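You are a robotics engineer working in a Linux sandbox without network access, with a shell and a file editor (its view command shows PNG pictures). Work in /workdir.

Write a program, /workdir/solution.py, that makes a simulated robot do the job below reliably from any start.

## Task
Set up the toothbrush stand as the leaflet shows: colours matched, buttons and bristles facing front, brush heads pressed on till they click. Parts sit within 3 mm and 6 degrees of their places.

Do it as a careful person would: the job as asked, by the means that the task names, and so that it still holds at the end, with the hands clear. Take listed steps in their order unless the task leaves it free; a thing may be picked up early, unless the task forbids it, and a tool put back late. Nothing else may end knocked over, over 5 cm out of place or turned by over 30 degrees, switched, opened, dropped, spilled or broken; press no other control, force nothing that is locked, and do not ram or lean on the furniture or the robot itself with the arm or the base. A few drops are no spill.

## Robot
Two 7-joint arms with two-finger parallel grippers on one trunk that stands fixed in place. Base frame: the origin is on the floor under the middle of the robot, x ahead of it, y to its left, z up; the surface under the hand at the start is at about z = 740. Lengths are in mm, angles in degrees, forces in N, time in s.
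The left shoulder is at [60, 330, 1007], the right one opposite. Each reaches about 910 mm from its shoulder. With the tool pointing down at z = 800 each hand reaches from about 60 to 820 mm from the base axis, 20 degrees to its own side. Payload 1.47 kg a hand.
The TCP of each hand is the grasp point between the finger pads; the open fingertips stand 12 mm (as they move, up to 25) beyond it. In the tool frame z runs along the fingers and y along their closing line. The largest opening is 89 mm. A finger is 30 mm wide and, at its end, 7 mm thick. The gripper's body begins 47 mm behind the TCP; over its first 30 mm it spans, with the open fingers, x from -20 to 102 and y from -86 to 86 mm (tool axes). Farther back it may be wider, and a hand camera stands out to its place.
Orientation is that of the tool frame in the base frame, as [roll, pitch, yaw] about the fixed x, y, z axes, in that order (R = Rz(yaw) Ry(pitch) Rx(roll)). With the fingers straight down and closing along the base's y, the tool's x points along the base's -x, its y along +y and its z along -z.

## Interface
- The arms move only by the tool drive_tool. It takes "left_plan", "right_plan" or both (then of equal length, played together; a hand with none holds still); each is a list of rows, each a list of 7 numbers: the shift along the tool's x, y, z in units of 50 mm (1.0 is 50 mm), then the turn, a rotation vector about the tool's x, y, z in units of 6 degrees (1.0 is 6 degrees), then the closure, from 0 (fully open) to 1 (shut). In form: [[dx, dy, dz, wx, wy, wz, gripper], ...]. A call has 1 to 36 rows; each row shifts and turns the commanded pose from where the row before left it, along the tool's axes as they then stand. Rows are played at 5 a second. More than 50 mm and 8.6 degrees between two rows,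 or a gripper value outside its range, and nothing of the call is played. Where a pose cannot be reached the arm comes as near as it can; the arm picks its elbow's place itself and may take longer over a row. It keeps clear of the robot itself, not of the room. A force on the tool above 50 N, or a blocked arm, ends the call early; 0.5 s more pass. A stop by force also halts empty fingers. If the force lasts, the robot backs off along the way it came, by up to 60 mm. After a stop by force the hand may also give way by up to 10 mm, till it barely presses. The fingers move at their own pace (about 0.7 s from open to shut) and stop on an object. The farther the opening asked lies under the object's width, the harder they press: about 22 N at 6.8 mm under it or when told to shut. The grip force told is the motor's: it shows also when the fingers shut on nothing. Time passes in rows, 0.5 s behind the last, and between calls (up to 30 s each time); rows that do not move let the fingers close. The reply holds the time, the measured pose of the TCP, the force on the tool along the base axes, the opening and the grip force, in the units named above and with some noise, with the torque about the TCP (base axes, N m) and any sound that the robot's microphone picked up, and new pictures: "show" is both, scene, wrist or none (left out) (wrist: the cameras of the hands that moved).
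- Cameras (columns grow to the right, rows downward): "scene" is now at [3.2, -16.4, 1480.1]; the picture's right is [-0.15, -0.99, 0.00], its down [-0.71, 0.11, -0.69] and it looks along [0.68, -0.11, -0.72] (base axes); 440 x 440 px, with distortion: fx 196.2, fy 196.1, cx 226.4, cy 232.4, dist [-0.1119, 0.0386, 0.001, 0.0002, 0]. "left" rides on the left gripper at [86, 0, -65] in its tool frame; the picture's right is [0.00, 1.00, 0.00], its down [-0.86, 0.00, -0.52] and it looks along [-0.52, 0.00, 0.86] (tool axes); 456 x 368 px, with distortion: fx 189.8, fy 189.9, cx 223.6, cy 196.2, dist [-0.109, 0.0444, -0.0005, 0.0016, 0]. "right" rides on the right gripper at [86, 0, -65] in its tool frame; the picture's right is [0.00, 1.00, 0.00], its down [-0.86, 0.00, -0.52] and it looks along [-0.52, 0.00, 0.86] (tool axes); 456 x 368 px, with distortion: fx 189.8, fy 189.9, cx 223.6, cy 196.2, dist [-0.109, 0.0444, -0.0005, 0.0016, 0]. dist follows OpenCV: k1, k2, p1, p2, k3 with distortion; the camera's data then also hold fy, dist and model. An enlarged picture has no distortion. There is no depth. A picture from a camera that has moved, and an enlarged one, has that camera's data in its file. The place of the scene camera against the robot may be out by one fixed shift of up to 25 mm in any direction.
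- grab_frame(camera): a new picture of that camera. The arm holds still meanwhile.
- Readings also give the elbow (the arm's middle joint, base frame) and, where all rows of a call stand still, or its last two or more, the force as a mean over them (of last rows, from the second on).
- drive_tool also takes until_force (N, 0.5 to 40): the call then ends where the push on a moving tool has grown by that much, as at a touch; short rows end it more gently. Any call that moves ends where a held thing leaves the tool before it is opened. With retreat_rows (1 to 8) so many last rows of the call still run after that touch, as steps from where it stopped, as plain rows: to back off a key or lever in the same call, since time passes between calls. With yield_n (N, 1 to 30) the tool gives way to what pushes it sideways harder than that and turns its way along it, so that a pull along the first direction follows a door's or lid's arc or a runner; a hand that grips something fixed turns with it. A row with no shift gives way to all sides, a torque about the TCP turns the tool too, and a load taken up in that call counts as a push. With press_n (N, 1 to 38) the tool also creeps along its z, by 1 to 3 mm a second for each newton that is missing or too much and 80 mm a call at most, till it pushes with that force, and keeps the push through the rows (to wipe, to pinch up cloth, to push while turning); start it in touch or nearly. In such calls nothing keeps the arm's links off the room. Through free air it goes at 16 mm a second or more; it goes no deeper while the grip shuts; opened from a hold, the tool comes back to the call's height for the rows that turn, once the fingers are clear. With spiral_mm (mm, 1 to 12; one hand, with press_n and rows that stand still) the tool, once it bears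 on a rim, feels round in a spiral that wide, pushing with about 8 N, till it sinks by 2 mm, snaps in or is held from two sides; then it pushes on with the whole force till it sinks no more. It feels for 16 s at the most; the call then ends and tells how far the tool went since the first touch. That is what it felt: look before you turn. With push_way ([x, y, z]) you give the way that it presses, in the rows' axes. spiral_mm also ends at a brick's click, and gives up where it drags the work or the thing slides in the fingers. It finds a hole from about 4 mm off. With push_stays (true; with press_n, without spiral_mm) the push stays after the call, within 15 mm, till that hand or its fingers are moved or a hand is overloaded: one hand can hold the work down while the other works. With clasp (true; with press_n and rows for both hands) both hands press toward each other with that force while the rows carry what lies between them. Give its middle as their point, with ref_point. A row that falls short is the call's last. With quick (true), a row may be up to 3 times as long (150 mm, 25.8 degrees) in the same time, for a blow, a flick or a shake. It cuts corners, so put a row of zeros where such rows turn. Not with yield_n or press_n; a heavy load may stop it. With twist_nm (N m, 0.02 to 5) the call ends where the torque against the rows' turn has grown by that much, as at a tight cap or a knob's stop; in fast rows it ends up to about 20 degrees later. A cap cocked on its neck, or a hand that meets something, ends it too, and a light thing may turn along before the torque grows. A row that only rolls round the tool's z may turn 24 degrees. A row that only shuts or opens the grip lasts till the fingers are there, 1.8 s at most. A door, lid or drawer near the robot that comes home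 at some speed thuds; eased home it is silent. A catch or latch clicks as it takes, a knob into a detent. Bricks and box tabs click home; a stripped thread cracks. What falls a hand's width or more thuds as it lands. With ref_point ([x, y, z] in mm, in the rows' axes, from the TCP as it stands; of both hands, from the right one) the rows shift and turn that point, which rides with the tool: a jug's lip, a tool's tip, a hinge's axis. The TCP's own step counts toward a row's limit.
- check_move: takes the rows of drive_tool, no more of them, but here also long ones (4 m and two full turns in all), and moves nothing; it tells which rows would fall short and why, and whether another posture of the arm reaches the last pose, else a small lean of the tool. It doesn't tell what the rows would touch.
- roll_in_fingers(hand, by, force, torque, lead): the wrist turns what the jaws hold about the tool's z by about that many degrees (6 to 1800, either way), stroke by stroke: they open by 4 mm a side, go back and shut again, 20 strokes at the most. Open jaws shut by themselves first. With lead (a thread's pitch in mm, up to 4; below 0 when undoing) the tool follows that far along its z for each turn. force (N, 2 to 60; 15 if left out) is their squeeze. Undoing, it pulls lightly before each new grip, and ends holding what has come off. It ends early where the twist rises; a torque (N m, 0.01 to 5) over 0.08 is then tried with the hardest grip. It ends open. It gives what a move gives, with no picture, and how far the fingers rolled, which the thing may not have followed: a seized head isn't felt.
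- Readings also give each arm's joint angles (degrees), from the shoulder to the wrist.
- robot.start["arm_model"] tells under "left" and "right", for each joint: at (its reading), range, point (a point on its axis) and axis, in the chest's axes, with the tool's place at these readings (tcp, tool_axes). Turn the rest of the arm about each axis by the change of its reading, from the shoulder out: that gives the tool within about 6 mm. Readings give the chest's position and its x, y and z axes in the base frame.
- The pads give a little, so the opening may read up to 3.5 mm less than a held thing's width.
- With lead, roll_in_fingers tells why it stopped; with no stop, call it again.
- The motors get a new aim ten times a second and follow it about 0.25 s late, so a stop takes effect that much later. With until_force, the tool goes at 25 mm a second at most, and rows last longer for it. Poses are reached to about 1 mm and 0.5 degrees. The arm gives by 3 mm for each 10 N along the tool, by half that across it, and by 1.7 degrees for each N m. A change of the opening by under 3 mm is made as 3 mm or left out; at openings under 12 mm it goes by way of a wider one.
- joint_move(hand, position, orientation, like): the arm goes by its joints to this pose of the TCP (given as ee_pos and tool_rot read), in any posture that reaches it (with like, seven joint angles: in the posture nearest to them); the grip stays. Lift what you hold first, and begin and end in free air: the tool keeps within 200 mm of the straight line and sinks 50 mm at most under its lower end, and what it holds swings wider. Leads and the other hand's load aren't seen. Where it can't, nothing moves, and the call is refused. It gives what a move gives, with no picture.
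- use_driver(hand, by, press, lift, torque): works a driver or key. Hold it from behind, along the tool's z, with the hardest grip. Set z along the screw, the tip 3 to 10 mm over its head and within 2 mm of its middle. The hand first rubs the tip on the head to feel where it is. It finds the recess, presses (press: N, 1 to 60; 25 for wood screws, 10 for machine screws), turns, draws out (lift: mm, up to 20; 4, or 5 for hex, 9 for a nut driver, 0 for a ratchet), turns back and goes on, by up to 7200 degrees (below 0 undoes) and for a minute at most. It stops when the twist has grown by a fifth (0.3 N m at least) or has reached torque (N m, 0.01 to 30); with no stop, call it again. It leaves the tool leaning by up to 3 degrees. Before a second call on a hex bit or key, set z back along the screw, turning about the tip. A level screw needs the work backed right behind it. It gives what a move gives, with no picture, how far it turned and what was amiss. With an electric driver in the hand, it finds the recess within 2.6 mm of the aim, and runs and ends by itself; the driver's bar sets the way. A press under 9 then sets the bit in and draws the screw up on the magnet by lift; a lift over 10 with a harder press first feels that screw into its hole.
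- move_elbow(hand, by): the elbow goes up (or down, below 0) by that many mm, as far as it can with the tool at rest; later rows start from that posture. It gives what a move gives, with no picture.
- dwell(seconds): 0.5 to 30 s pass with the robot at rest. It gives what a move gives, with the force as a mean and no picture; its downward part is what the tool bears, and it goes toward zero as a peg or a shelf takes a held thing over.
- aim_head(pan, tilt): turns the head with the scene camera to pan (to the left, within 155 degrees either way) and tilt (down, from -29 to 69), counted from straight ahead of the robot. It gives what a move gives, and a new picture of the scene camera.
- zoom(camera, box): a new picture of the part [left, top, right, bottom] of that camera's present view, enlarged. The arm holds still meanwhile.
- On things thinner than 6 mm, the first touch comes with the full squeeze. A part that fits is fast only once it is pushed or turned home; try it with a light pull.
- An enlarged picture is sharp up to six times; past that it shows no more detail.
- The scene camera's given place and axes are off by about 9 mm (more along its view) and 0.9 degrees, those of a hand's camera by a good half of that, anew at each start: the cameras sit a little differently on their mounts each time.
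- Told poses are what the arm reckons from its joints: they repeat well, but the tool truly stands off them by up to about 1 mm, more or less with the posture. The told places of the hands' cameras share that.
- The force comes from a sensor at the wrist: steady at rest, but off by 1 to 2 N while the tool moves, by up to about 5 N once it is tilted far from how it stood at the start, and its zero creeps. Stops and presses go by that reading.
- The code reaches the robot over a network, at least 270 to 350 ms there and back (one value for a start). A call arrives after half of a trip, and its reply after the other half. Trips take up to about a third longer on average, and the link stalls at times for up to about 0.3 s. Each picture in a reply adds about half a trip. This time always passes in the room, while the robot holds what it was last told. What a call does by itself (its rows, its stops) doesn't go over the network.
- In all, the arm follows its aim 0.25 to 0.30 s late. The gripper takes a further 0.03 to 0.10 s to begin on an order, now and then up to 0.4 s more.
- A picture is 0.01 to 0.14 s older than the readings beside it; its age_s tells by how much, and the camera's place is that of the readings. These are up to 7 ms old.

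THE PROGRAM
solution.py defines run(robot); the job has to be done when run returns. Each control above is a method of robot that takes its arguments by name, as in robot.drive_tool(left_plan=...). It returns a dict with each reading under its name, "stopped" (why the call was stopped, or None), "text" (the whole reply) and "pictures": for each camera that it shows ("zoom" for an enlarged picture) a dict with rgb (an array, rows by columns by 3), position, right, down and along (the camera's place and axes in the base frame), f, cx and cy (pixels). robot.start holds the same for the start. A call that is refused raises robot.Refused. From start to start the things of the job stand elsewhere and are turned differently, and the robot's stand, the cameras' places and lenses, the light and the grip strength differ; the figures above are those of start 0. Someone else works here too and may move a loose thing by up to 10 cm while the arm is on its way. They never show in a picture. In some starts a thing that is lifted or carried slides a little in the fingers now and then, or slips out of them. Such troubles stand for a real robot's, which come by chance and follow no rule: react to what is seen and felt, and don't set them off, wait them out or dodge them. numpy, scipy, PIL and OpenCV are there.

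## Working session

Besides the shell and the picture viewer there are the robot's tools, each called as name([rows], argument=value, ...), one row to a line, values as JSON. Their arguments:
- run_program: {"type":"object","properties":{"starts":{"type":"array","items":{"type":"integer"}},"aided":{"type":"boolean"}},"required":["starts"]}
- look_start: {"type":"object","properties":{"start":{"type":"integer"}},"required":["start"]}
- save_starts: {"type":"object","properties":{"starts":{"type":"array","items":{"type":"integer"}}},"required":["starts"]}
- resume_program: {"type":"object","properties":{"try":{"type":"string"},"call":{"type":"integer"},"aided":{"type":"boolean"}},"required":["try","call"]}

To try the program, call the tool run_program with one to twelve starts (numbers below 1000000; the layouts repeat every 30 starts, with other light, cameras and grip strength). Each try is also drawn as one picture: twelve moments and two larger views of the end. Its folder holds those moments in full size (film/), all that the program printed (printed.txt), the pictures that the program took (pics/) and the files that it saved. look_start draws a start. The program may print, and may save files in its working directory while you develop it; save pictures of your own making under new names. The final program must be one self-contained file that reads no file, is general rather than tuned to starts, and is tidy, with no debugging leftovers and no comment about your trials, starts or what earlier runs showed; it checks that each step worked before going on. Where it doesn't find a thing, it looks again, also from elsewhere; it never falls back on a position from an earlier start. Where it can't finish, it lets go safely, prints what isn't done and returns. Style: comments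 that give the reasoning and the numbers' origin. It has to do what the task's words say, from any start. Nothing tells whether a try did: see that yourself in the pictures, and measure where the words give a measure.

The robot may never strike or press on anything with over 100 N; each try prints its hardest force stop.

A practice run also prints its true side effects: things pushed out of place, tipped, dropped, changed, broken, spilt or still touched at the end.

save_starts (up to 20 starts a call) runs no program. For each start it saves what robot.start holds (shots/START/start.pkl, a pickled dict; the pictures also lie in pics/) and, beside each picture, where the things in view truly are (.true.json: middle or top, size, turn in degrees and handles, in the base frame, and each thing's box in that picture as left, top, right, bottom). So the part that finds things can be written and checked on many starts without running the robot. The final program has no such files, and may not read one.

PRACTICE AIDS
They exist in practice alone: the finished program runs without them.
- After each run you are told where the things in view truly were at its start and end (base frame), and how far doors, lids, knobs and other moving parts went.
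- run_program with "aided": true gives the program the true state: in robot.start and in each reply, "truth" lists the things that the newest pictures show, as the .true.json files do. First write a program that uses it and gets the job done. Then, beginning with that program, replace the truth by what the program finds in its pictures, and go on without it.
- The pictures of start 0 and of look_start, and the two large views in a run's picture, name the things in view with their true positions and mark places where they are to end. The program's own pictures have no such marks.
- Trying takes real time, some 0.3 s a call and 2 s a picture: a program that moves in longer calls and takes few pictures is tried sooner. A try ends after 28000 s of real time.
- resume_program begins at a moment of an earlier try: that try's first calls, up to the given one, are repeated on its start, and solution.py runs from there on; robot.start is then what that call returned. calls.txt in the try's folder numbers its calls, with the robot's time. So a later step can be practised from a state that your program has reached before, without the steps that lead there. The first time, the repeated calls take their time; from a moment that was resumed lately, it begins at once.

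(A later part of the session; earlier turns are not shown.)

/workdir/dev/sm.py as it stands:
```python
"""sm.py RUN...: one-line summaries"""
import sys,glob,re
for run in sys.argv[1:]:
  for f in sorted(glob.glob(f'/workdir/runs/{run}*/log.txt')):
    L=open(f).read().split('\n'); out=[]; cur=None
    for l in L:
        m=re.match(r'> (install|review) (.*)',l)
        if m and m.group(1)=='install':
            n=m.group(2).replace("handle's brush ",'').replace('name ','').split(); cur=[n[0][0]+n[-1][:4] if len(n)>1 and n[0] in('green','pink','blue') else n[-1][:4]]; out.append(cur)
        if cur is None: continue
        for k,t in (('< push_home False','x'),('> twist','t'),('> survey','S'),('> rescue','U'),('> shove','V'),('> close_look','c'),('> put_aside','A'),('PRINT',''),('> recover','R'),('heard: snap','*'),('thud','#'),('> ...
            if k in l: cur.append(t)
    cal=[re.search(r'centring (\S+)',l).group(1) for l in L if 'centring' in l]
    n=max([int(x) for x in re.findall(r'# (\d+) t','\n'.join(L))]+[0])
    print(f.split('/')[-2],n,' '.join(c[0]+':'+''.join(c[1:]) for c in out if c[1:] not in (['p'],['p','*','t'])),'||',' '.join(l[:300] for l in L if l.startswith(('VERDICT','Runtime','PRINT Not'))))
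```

```bash
cd /workdir; ls; wc -l src/*.py; cd dev; python3 sm.py 023
```

```text
build.py
dev
edit.py
montage.py
pics
resume.py
runs
shots
solution.py
src
start0
tmp
   95 src/a_geom.py
  121 src/b_shapes.py
  200 src/c_arm.py
  259 src/d_vision.py
  295 src/e_parts.py
  200 src/f_scene.py
  207 src/g_find.py
  510 src/h_job.py
   14 src/i_run.py
 1901 total
023_start11 972 pan:pDRScpRcp tube:pDRScUpUpcpRSScp ghand:px bhand:ppt ghood:pD#RScUpRcpxxxxxxxxxRARScUpcpxxxxxxxxxRA#ScUpUpcp bhood:pR || VERDICT OK
023_start13 691 pan:pDRScp tube:ppt phand:pDRScUpcp gring:px phead:pDRScp*t bhead:pDRScUVRUVRUVRUVRUVRUVRUVR ghood:pxx bhead:UVRUVRUVRUVRUVRUVRUVRUVR# bhead:UVRUVRUVRUVRUVRUVRUVRUVRR || PRINT Not done: blue handle's brush head, blue hood VERDICT blue handle's brush head [  0. -72.   0.] yaw -0 tilt 0; blue hood [  0. -73.   1.] yaw 2 tilt 1
023_start30 814 gring:Sp bring:pD#RScUVRUVRUVRUVRUVRUVRUVR ghead:SpDRScpxxxxxxxxxRAp*t bhand:pt ghood:pxx phood:pxx bring:cUpRcUpRcUpRcUpRcUVRcUVRUVRUVRUVR bring:UVRUVRUVRUVRUVRUVRUVRUVRR || PRINT Not done: blue name ring, blue handle's brush head, blue hood VERDICT blue name ring [  0. -72.   1.] yaw 0 tilt 0; blue handle's brush head [  0. -72.   0.] yaw -1 tilt 0; blue hood [  0. -73.   1.] yaw -1 tilt 4
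023_start35 652 tube:pD ghand:pDRScp bhand:pDRAScUpcp bring:px ghood:RScp phood:pD#RScUpcp bhood:pR || VERDICT OK
023_start4 627 pan:pDRScp time:pxxxxxxxxxRAp pring:pD#RScp bhood:pR || VERDICT green name ring [  1. 144.  -1.] yaw 0 tilt 0; pink name ring [ 1. 72. -1.] yaw 0 tilt 0
023_start42 649 time:pDRScp phand:pDRScUpUpRcRScUpcp bring:pDRScURSc bhood:pR || VERDICT OK
023_start6 1399 pan:RScp time:pDRScp gring:pD#RScp bring:pD#RScUpRcUpRcp#RScRRRR ghead:cSpDRScSp*t phead:cSp*t ghood:cUpUpUpUpUpUpUpUpUpUpUpUpUpUpUpUpUpUpUpUpUpUpUpUpUpUpUpUpUpUpUpUpUpUpUpUpUpUpUp phood:cp bring:RRRRRR || RuntimeError: too many calls VERDICT blue name ring [  1. -73.   1.] yaw 0 tilt 0; blue handle's brush head [ -0. -72.   0.] yaw 0 tilt 0; green hood [ 0. 71.  0.] yaw 1 tilt 2; blue hood [ -0. -73.   1.] yaw 1 tilt 2
023_start7 642 bhand:ppt phead:pDRScp*t ghood:px bhood:pD#RScpxxxxxxxxxRApR || VERDICT OK
023_start8 683 pan:pDRScp tube:pDRAScp time:pDRScp bring:px bhead:pDRScUVRUVRUVRUVRUVRUVRUVR ghood:RScpx phood:px bhead:UVRUVRUVRUVRUVRUVRUVRUVR bhead:UVRUVRUVRUVRUVRUVRUVRUVRR || PRINT Not done: blue handle's brush head, blue hood VERDICT blue handle's brush head [12. 20.  7.] yaw -64 tilt 39; blue hood [  0. -72.   0.] yaw -0 tilt 4
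023_start9 642 pan:pxx tube:pDRScp beak:pDRSc bhand:ppt bring:px ghood:pD#RScUpcp phood:pD#RScp bhood:pR || VERDICT OK
```

```bash
cd /workdir; cat src/h_job.py
```

```text
# ---------------------------------------------------------------- the job: grips

GAP = 12.0               # how far short of its first touch a carried part stops
SAG = 10.0               # how far it is allowed for to slide in the fingers on the way
TABLE_FRONT = -220.0     # the table's edge, in the stand's frame
TRAY_EDGE = 155.0        # the trays begin this far to either side


class Planner(Finder):
    def floor(self, part, pose):
        """The height of the surface that the fingers must not touch beside the part."""
        bottom = self.lowest(part.pieces, pose)
        return bottom if abs(bottom - STAND_TOP) < 4 else min(bottom, TRAY)

    def grasp(self, part, contact, attitude, width, bite):
        """The tool's pose in the part's frame, raised where the fingers would touch down."""
        tool = shift(*carry(part.pose, contact)) @ attitude @ shift(z=bite - finger_reach(width))
        lift = self.floor(part, part.pose) + 0.7 - self.lowest(finger_pieces(width), tool)
        return inverse(part.pose) @ shift(z=max(lift, 0)) @ tool

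    def crowding(self, tool, opening, cloud):
        """A cost for the hand's lack of room at a pose and on the way up from it."""
        hand = hand_pieces(round(opening))
        over_table = abs(tool[1, 3] - self.stand[1, 3]) < 60          # no tray lies before the stand
        if self.lowest(hand[2:], tool) < (TABLE + 8 if over_table else RIMS - 3):
            return np.inf
        room = min(self.room(hand, shift(z=up) @ tool, cloud) for up in (0, 15, 30, 50, 75, 100, 130))
        return 4 * ramp(room, 8, 0.5) if room > 0.5 else np.inf

    def plan(self, part, moves, opening, sliding=False):
        """Of the (cost, grasp, goals) moves, each goal a (cost, pose) pair, the easiest that
        an arm can make with room for its hand at both ends, or all along if the part is to
        slide: (arm, grasp, goal), or None."""
        cloud = self.cloud(part, part.host)
        options = []
        for arm in self.arms:
            for index, (cost, grasp, goals) in enumerate(moves):
                pick = part.pose @ grasp
                above = placed_at(pick, (*pick[:2, 3], max(CRUISE, pick[2, 3])))
                cost += arm.strain(pick) / 2 + arm.strain(above)
                cost += ramp(arm.sign * (self.stand[1, 3] - pick[1, 3]), 0, 150)         # reaching across
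                cost += 3 * sum(max(apart(pick, failed)) < 20 for failed in part.failed)
                if cost < np.inf and self.room(HAND, grasp, part.cloud) > 3:
                    for extra, goal in goals:
                        place = goal @ grasp
                        extra += abs(arm.roll(place) - arm.roll(pick)) / 200 + arm.strain(shift(z=35) @ place)
                        heapq.heappush(options, (cost + extra, len(options), False, arm, index, goal))
        at_pick, count, refusals = {}, len(options), 0
        while options and options[0][0] < np.inf and refusals < 12:
            cost, _, roomy, arm, index, goal = heapq.heappop(options)
            grasp = moves[index][1]
            pick, place = part.pose @ grasp, goal @ grasp
            if not roomy:        # the dear check is made only when the option's turn has come
                if index not in at_pick:
                    at_pick[index] = self.crowding(pick, opening, cloud)
                if at_pick[index] < np.inf:
                    count += 1
                    stops = arm.path(pick, place, 15.0) if sliding else [place]
                    cost += at_pick[index] + max(self.crowding(stop, opening, cloud) for stop in stops)
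                    heapq.heappush(options, (cost, count, True, arm, index, goal))
                continue
            self.make_way(arm)
            if abs(arm.joints[2]) > 75 or refusals == 4:
                self.straighten(arm)
            way = [shift(z=up) @ pose for pose, up in ((pick, 100), (pick, 0), (pick, 60), (place, 50), (place, 0))]
            if arm.can_follow(*way):
                return arm, grasp, goal
            refusals += 1
        return None

    def plan_home(self, part):
        period = 15 if not part.period else part.alike
        goals = [(0.0, self.seat(part) @ turn(z=yaw)) for yaw in range(0, 360, period)]
        attitude = placed_at(part.pose, (0, 0, 0))
        moves = [(cost + abs(tilt) / 10, self.grasp(part, part.contact, attitude @ facing(yaw, tilt), part.width, part.bite), goals)
                 for yaw, cost in part.grips.items() for tilt in range(-24, 25, 8)]
        return self.plan(part, moves, part.width + part.leeway + 2)

    def spot_goals(self, part, attitude):
        """(cost, pose) pairs for the part on the bare table before the stand, turned any way."""
        cloud = self.cloud(part)
        spots = carry(self.stand, [(x, y, TABLE - STAND_TOP) for x in (-105, -135) for y in (0, -50, 50)])
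        return [(k / 20 + 20 * ramp(self.room(part.pieces, goal, cloud), 30, 0) ** 2, goal)
                for k, spot in enumerate(spots) for yaw in range(0, 360, 30)
                for goal in [shift(*spot) @ part.grounded(turn(z=yaw) @ attitude)]]

    def plan_shift(self, part, waist, leeway, quarter):
        """A move to the free table, with or without a quarter turn toward upright. The turn is
        about the closing line, with the hand tilted one way before it and the other way after."""
        attitude = placed_at(part.pose, (0, 0, 0))
        angle = quarter * (lean_of(part.pose) if lies(part.pose) else 90)
        band = part.cloud[np.abs(part.cloud[:, 2] - waist) < 12]
        moves, widest = [], 0.0
        for heading in heading_of(part.pose) + np.arange(0, 1 if lies(part.pose) else 360, 90):
            closing = turn(z=heading)[:3, 1]
            goals = self.spot_goals(part, turn(*-angle * closing) @ attitude)
            width = np.ptp(carry(attitude, band) @ closing)
            widest = max(widest, width)
            for tilt, flip in itertools.product(np.arange(-16, 17, 8) * (1 if quarter else 2), (0, 180)):
                tool = facing(heading, tilt + (45 - angle) * quarter) @ turn(z=flip)
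                grasp = self.grasp(part, (0, 0, waist), tool, width, 9.0)
                # After the turn the fingers must not reach below the part either.
                rest = goals[0][1]
                sunk = TABLE + 0.7 - self.lowest(finger_pieces(width), rest @ grasp)
                moves.append((abs(tilt - 3) / 20, inverse(rest) @ shift(z=max(sunk, 0)) @ rest @ grasp, goals))
        choice = self.plan(part, moves, widest + leeway + 2)
        return choice and (*choice, np.ptp(band @ choice[1][:3, 1]), leeway)

    def plan_rescue(self, part):
        """Stands a fallen part up or, where that is out of reach, first lays it elsewhere:
        (arm, grasp, goal, width across the grip, leeway), or None."""
        ways = [(part.waists[0], 12, True)] if lean_of(part.pose) > UPRIGHT else []
        ways += [(waist, leeway, False) for leeway in (12, 6) for waist in part.waists]
        return next(filter(None, (self.plan_shift(part, *way) for way in ways)), None)

    def plan_shove(self, part):
        """The shut fingertips push the part along the ground, toward where it has more room."""
        body, cloud = carry(part.pose, part.cloud), self.cloud(part)
        floor, middle = self.floor(part, part.pose), body.mean(0)
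        cloud = cloud[cloud[:, 2] > floor + 2]
        walls = KDTree(cloud)

        def freedom(step):
            return np.minimum(walls.query(body + step)[0], 40).mean()

        def can_slide(step):
            """Not into anything, not toward the table's edge and not over a tray's rim."""
            before, after = (carry(inverse(self.stand), points) for points in (body, body + step))
            reach = np.abs(before[:, 1])
            return (self.room(part.pieces, shift(*step) @ part.pose, cloud) > -2.5
                    and after[:, 0].min() > TABLE_FRONT + 30
                    and (reach.mean() > TRAY_EDGE or np.abs(after[:, 1]).max() < max(reach.max() + 2, TRAY_EDGE)))

        moves = []
        for heading in [*yaw_of(self.stand) + np.arange(0, 360, 45), *heading_of(part.pose) + np.array([0, 180])]:
            ahead, left = turn(z=heading)[:3, :2].T
            steps = list(itertools.takewhile(can_slide, np.outer(np.arange(5, 71, 5), ahead)))
            goals = [(loss / 4, shift(*step) @ part.pose) for step in steps[:3:-3]
                     for loss in [freedom(0) - freedom(step)] if loss < 0]
            along, across = (body - middle) @ ahead, (body - middle) @ left
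            # As high as will not tip it over, so as to pass over a tray's rim.
            height = np.clip(body[along < along.min() + 3, 2].mean() - 2, floor + 2, floor + 12)
            for aside in (0, -8, 8, across[along.argmin()]) if goals else ():
                behind = middle + aside * left + (along[np.abs(across - aside) < 15].min() - 22) * ahead
                for yaw, tilt in itertools.product(range(0, 360, 45), (0, -15, 15, -30, 30)):
                    tool = shift(*behind) @ facing(heading + yaw, tilt) @ shift(z=-finger_reach(0))
                    tool = shift(z=height - self.lowest(finger_pieces(0), tool)) @ tool
                    if self.room(finger_pieces(0), tool, body) > 1:
                        moves.append((abs(aside) / 8 + abs(tilt) / 20, inverse(part.pose) @ tool, goals))
        return self.plan(part, moves, 0, sliding=True)


# ---------------------------------------------------------------- the job: steps

class Job(Planner):
    def approach(self, arm, part, grasp, opening, wary):
        """Looks at the part from just above the grip. True if it lies as planned for."""
        planned = part.pose
        tool = planned @ grasp
        top = carry(planned, part.points)[:, 2].max()
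        above = shift(z=top + 18 - self.lowest(finger_pieces(opening), tool)) @ tool
        arm.closure = 1 - opening / FULL_OPENING
        if wary:
            self.travel(arm, placed_at(above, (*above[:2, 3], max(above[2, 3], self.route(arm, above)[-2][2, 3]))))
            if not self.all_in_place(arm, planned[:3, 3]):
                self.survey_near(planned[:3, 3])
                if not part.sure or apart(planned, part.pose, part.middle)[0] > 10:
                    raise Setback("it has been moved")
                return False
        self.travel(arm, above)
        views = [arm.look(carry(planned, part.points), 14)]
        if not self.confirm(part, views, reach=5.0):
            part.upset = True
            part.failed.append(tool)
            raise Setback("it is no longer where it was")
        self.face(part, views)
        self.ground(part, views[0])
        distance, angle = apart(planned, part.pose, grasp[:3, 3])
        return distance < 6 and angle < 12

    def descend(self, arm, part, grasp):
        """Lowers the fingers to the part, gently enough to stop at whatever is in their way."""
        tool = part.pose @ grasp
        part.failed.append(tool)
        if not arm.can_follow(tool, shift(z=60) @ tool):             # from the posture it now has
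            raise Setback("out of reach")
        self.follow(arm, [placed_at(tool, (*tool[:2, 3], arm.aim[2, 3] - 5))])
        if arm.move(tool, step=4, until_force=4) and arm.tool[2, 3] - tool[2, 3] > max(2.5, part.bite / 2):
            part.upset = not part.latched
            raise Setback("the fingers met something")

    def pick(self, arm, part, grasp, width):
        self.descend(arm, part, grasp)
        arm.grip(0)
        if abs(arm.opening - width) > 3.5 + width / 20:
            part.upset = not part.latched
            raise Setback("the fingers closed on something else")
        part.failed.pop()
        held = inverse(arm.tool) @ part.pose
        arm.load, arm.held = part, shift(y=-carry(held, part.contact)[1]) @ held   # the fingers centre it
        arm.gripped, arm.sag = arm.opening, SAG
        part.pose, part.sure = None, False

    def in_hand(self, arm, view, jolted=False):
        """Measures the held part again. One view hardly tells a slide from a swing; a
        hanging part slides, and swings only if it has met something. Returns False if it is
        nowhere near where it should be."""
        part = arm.load
        about = placed_at(turn(z=yaw_of(view.tool)), carry(view.tool, (0, 0, finger_reach(arm.opening) - 8)))
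        swing = 3.0 if jolted or isinstance(part, Pan) else 0.3
        spreads = (1.0 if swing > 1 else 0.3, 0.2, 3, 0.3, swing, 2 if isinstance(part, Handle) else 0.2)
        best, held, seen = 0.0, arm.held, False
        for slide, angle in ((0, 0), (5, 0), (10, 0), (16, 0), (2, 8), (2, -8), (10, 8), (10, -8)):
            start = about @ shift(z=-slide) @ turn(y=angle) @ inverse(about) @ view.tool @ arm.held
            wider = np.maximum(spreads, (0, 0, 0, 0, abs(angle) / 2, 0))
            pose, found = fit(part.pieces, start, [view], wider, 3, self.others(), about)
            seen |= found > 0.25
            # A large change needs better evidence than a small one.
            if found > (max(best + 0.15, 0.55) if slide else 0.35):
                best, held = found, inverse(view.tool) @ pose
            if best > 0.75:
                break
        arm.held = held
        return seen

    def aim_at_seat(self, arm, part, goal, jolted):
        """Measures the held part and its place in one picture, so that the errors of arm and
        camera drop out. Returns the tool's pose that puts the part in its place."""
        pose = arm.tool @ arm.held
        lower = part.points[part.points[:, 2] < part.contact[2] + 10]
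        mouth = shift(*-part.travel * self.way(part)) @ goal
        points = np.vstack([carry(pose, lower), carry(pose, [part.contact]), mouth[:3, 3]]
                           + ([goal[:3, 3] - 12 * UP] if part.host else []))
        view = arm.look(points, 12 if part.host else 22)
        if not self.in_hand(arm, view, jolted):
            raise Setback(SLID)
        others = self.others(part.host) + [(part.pieces, view.tool @ arm.held)]
        if part.host:
            host = part.host
            about = placed_at(host.pose, goal[:3, 3])
            pose, found = fit(host.pieces, host.pose, [view], (1.5, 1.5, 0.2, 0.2, 0.2, 0.5), 2.5, others, about)
            if found > 0.3:
                host.pose = pose
            seat = self.seat(part)
        else:
            about = shift(*mouth[:3, 3])
            stand, found = fit(self.top, self.stand, [view], (0.7, 0.7, 0.1, 0.01, 0.01, 0.1), 1.5, others, about)
            seat = self.seat(part, stand if found > 0.3 else self.stand)
        spin = yaw_of(view.tool @ arm.held) - yaw_of(seat)
        spin -= wrap(spin, part.alike) if part.period else 0
        return seat @ turn(z=spin) @ inverse(arm.held)

    def insert(self, arm, part, goal):
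        for attempt, offset in enumerate(part.tries):
            if attempt in (0, 1, 5):
                seated = self.aim_at_seat(arm, part, goal, jolted=attempt > 0)
            tool = shift(*carry(turn(z=yaw_of(seated)), offset)) @ seated
            # Corrections under 0.7 mm are ignored by an arm at rest, so they are made on the way.
            for gap in (8, 5, 2):
                self.follow(arm, [shift(*-(part.travel + gap) * self.way(part)) @ tool], step=5, trust=0.5)
            if self.push_home(arm, part, tool):
                return
        self.stand_sure = False
        raise Setback("it does not go in")

    def push_home(self, arm, part, seated):
        """Feeds the held part in until the tool is at `seated` and returns True, or backs out."""
        way = self.way(part)

        def remaining():
            return (seated[:3, 3] - arm.tool[:3, 3]) @ way

        def feed():
            before = np.inf
            while 1.2 < remaining() < before - 1.5:          # a brush with the wall may stop it too
                before = remaining()
                self.check_hold(arm, arm.move(shift(*part.excess * way) @ seated, step=1.0, until_force=part.push))

        outside = remaining() > part.travel
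        feed()
        for _ in range(2):
            # Held askew, the pan binds in its slot. Let go, it settles on the slot's floor.
            if isinstance(part, Pan) and 1.5 < remaining() < part.travel - 35:
                arm.grip(arm.opening + 8)
                arm.grip(0)
                seated = shift(*remaining() * way) @ arm.aim
                feed()
        if isinstance(part, Head):
            # The shaft binds 12.5 mm short of home. A head that sinks freely has missed it.
            if (7 if outside else -np.inf) < remaining() < 15:
                self.click(arm, part, seated)
                return True
        elif remaining() < part.slack:
            return True
        self.follow(arm, [shift(*-(part.travel + GAP - remaining()) * way) @ arm.aim], step=8)
        return False

    def click(self, arm, head, seated):
        """Presses harder each time until the catch is heard; a needlessly hard press makes the
        stand chatter. Arm and fingers give 0.65 mm for each newton."""
        arm.heard = ""
        for force in (14, 19, 25):
            goal = shift(z=-5 - 0.8 * force) @ seated
            step = norm(goal[:3, 3] - arm.aim[:3, 3]) / 35                # in a single call
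            self.check_hold(arm, arm.move(goal, step=step, until_force=force))
            head.latched = head.latched or "snap" in arm.heard or "click" in arm.heard
            if head.latched:
                break
        self.twist(arm, head)

    def twist(self, arm, part):
        """Turns the held part in its seat to face front. A handle turns with its head."""
        pose = arm.tool @ arm.held
        spin = turn(z=-self.heading_error(part, pose))
        if isinstance(part, Head):
            part.host.pose = part.host.pose @ spin
        self.follow(arm, [pose @ spin @ inverse(pose) @ arm.aim])

    def check_hold(self, arm, stopped):
        if stopped and (DROPPED in stopped or SLID in stopped):
            raise Setback(stopped)

    def release(self, arm, leeway):
        """Lets go, rises and looks whether the part has stayed as it was held."""
        part = arm.load
        part.pose, part.sure = arm.tool @ arm.held, True
        arm.load = None
        arm.grip(arm.opening + leeway)
        top = carry(part.pose, part.points)[:, 2].max()
        rise = top + 18 - self.lowest(finger_pieces(arm.opening), arm.tool)
        self.follow(arm, [shift(z=rise) @ arm.aim], step=15)
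        view = self.look_at_stand(arm) if isinstance(part, Pan) else arm.look(carry(part.pose, part.points), 14)
        if not self.confirm(part, [view]):
            part.upset = True
            raise Setback("it did not stay")

    def set_down(self, arm, goal):
        """Carries the held part to a resting pose on the table and lowers it till it bears,
        which may be sooner or later than expected if it has slid or swung."""
        part = arm.load
        self.travel(arm, shift(z=GAP + arm.sag) @ goal @ inverse(arm.held))
        self.in_hand(arm, arm.look(carry(arm.tool @ arm.held, part.points), 12))
        tool = goal @ inverse(arm.held)
        bottom = shift(z=TABLE - 3 - self.lowest(finger_pieces(arm.opening), tool)) @ tool
        self.check_hold(arm, arm.move(shift(z=8) @ tool, step=4, until_force=4)
                        or arm.move(bottom, step=1.0, until_force=2.5))
        arm.held = inverse(arm.tool) @ placed_at(goal, (*(arm.tool @ arm.held)[:2, 3], goal[2, 3]))
        self.release(arm, 16)

    def shove(self, part):
        choice = self.plan_shove(part)
        if choice is None:
            raise Setback("it lies where the fingers have no room")
        arm, grasp, goal = choice
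        arm.closure = 1.0
        self.travel(arm, shift(z=30) @ part.pose @ grasp)
        self.descend(arm, part, grasp)
        self.stand_sure = not arm.move(goal @ grasp, step=3, until_force=4)
        part.pose, part.upset = placed_at(part.pose, (arm.tool @ inverse(grasp))[:3, 3]), True
        self.recover()

    def rescue(self, part):
        """Brings a fallen or hemmed-in part a step nearer to standing free on the table."""
        for attempt in range(4):
            choice = self.plan_rescue(part)
            if choice is None:
                return self.shove(part)
            arm, grasp, goal, width, leeway = choice
            if self.approach(arm, part, grasp, width + leeway, wary=False):
                break
        self.pick(arm, part, grasp, width)
        self.set_down(arm, goal)

    def fetch(self, part):
        """Grips the part so that it can go home. Returns the arm and the pose it is to take."""
        for attempt in range(4):
            choice = self.plan_home(part)
            if choice is None:
                part.hemmed = not self.has_entered(part, part.pose)
                raise Setback("no grip suits both its place and its seat")
            arm, grasp, goal = choice
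            if self.approach(arm, part, grasp, part.width + part.leeway, wary=attempt == 0):
                break
        self.pick(arm, part, grasp, part.width)
        return arm, goal

    def bring_home(self, part):
        seated = self.is_seated(part)
        arm, goal = self.fetch(part)
        way, left = self.way(part), self.short_of_seat(part, arm.tool @ arm.held)
        if seated:
            self.twist(arm, part)
            part.askew += 0.5                    # lest an error of measuring keep it going
        elif left < part.travel - 2:
            if not self.push_home(arm, part, shift(*left * way) @ arm.tool):
                self.insert(arm, part, goal)
        else:
            self.travel(arm, shift(*-(part.travel + GAP) * way) @ goal @ inverse(arm.held))
            self.insert(arm, part, goal)
        self.release(arm, part.leeway)

    def put_aside(self, arm):
        part, grasp = arm.load, inverse(arm.held)
        pose, cloud = arm.tool @ arm.held, self.cloud()
        attitude = turn(z=yaw_of(pose)) if lean_of(pose) < UPRIGHT else placed_at(pose, (0, 0, 0))
        goals = [(cost + arm.strain(goal @ grasp) + apart(goal, pose)[1] / 100, goal)
                 for cost, goal in self.spot_goals(part, attitude)]
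        goals = [(cost + min(self.crowding(goal @ grasp, arm.opening + 16, cloud), 10), goal)
                 for cost, goal in heapq.nsmallest(18, goals, key=lambda option: option[0])]
        self.set_down(arm, min(goals, key=lambda option: option[0])[1])

    def recover(self):
        """Empties and raises the hands after a setback."""
        for arm in self.arms:
            part = arm.load
            if part and arm.opening > 1:
                # At worst it now hangs by its upper end.
                top = carry(arm.tool @ arm.held, part.points)[:, 2].max()
                arm.gripped, arm.sag = arm.opening, top - self.lowest(finger_pieces(arm.opening), arm.tool)
                self.attempt(part.name, self.put_aside, arm)
            if arm.load:
                part.pose, part.upset, arm.load = arm.tool @ arm.held, True, None
                arm.grip(arm.opening + 16)
            elif arm.closure == 1 and arm.opening > 1:
                arm.grip(arm.opening + 16)
            high = placed_at(arm.aim, (*arm.aim[:2, 3], CRUISE))
            for _ in range(8):                   # at a joint's limit a call gains only part of the way
                if arm.tool[2, 3] < CRUISE - 10:
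                    arm.move(high, step=15)

    def attempt(self, name, action, *arguments):
        """Runs an action and tells whether it went through. Fits to pictures that show too
        little end in a ValueError."""
        try:
            action(*arguments)
        except (Setback, self.robot.Refused, ValueError) as setback:
            print(f"{name}: {setback}")
            return False
        return True

    def advance(self, part):
        """Takes the next step that brings the part toward its place."""
        if not self.stand_sure:
            self.look_at_stand(self.busy_arm())
        elif not part.sure:
            self.find(part)
        elif part.upset or not (part.faced or lean_of(part.pose) > UPRIGHT):
            self.close_look(part)
        elif lean_of(part.pose) > UPRIGHT or part.hemmed:
            part.hemmed = False
            self.rescue(part)
        elif not self.at_home(part):
            if part.hood and part.hood.done:
                part.hood.done = False
                self.put_aside(self.fetch(part.hood)[0])
            self.bring_home(part)
            if isinstance(part, Handle):         # its button may have been on the far side
                self.check(part)
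        else:
            part.done = True

    def install(self, part):
        """Works on a part until it is in its place, and tells whether it is."""
        setbacks = 0
        try:
            for _ in range(40):
                if part.done or setbacks > 7:
                    break
                if not self.attempt(part.name, self.advance, part):
                    setbacks += 1
                    self.recover()
        except Lost as lost:
            print(f"{part.name}: {lost}")
        return part.done

    def review(self, part):
        """Checks a finished part and strikes it off if it is out of place. A part that bears
        another is hidden and cannot have left its seat. But a handle may have turned; with its
        head on, it is turned back by the head."""
        covered = any(other.base is part and self.is_seated(other) for other in self.parts)
        if not part.done or (covered and not isinstance(part, Handle)):
            return
        before = part.pose
        if not self.attempt(part.name, self.check, part) or (covered and not self.is_seated(part)):
            part.pose, part.sure = before, True
        elif part.head and part.head.done:
            part.head.pose = part.head.pose @ turn(z=yaw_of(part.pose) - yaw_of(before))
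            part.head.done = self.at_home(part.head)
        else:
            part.done = self.at_home(part)

    def work(self):
        stuck = set()
        for part in self.parts:
            if not part.done and isinstance(part, (Head, Hood)):
                self.review(part.host.host or part.host)
            for needed in part.bases() + [part]:
                if needed in stuck or not self.install(needed):
                    stuck.add(needed)
                    break

    def prepare(self):
        for arm in self.arms:
            self.follow(arm, [placed_at(arm.tool, (*arm.tool[:2, 3], 1080)), placed_at(arm.tool, arm.park[:3, 3])])
            arm.straighten()
        self.stand = self.find_stand(self.arms[0])
        for arm in self.arms[::-1]:
            self.calibrate(arm, first=arm is self.arms[1])
            self.survey(-10, 290 * arm.sign)
```

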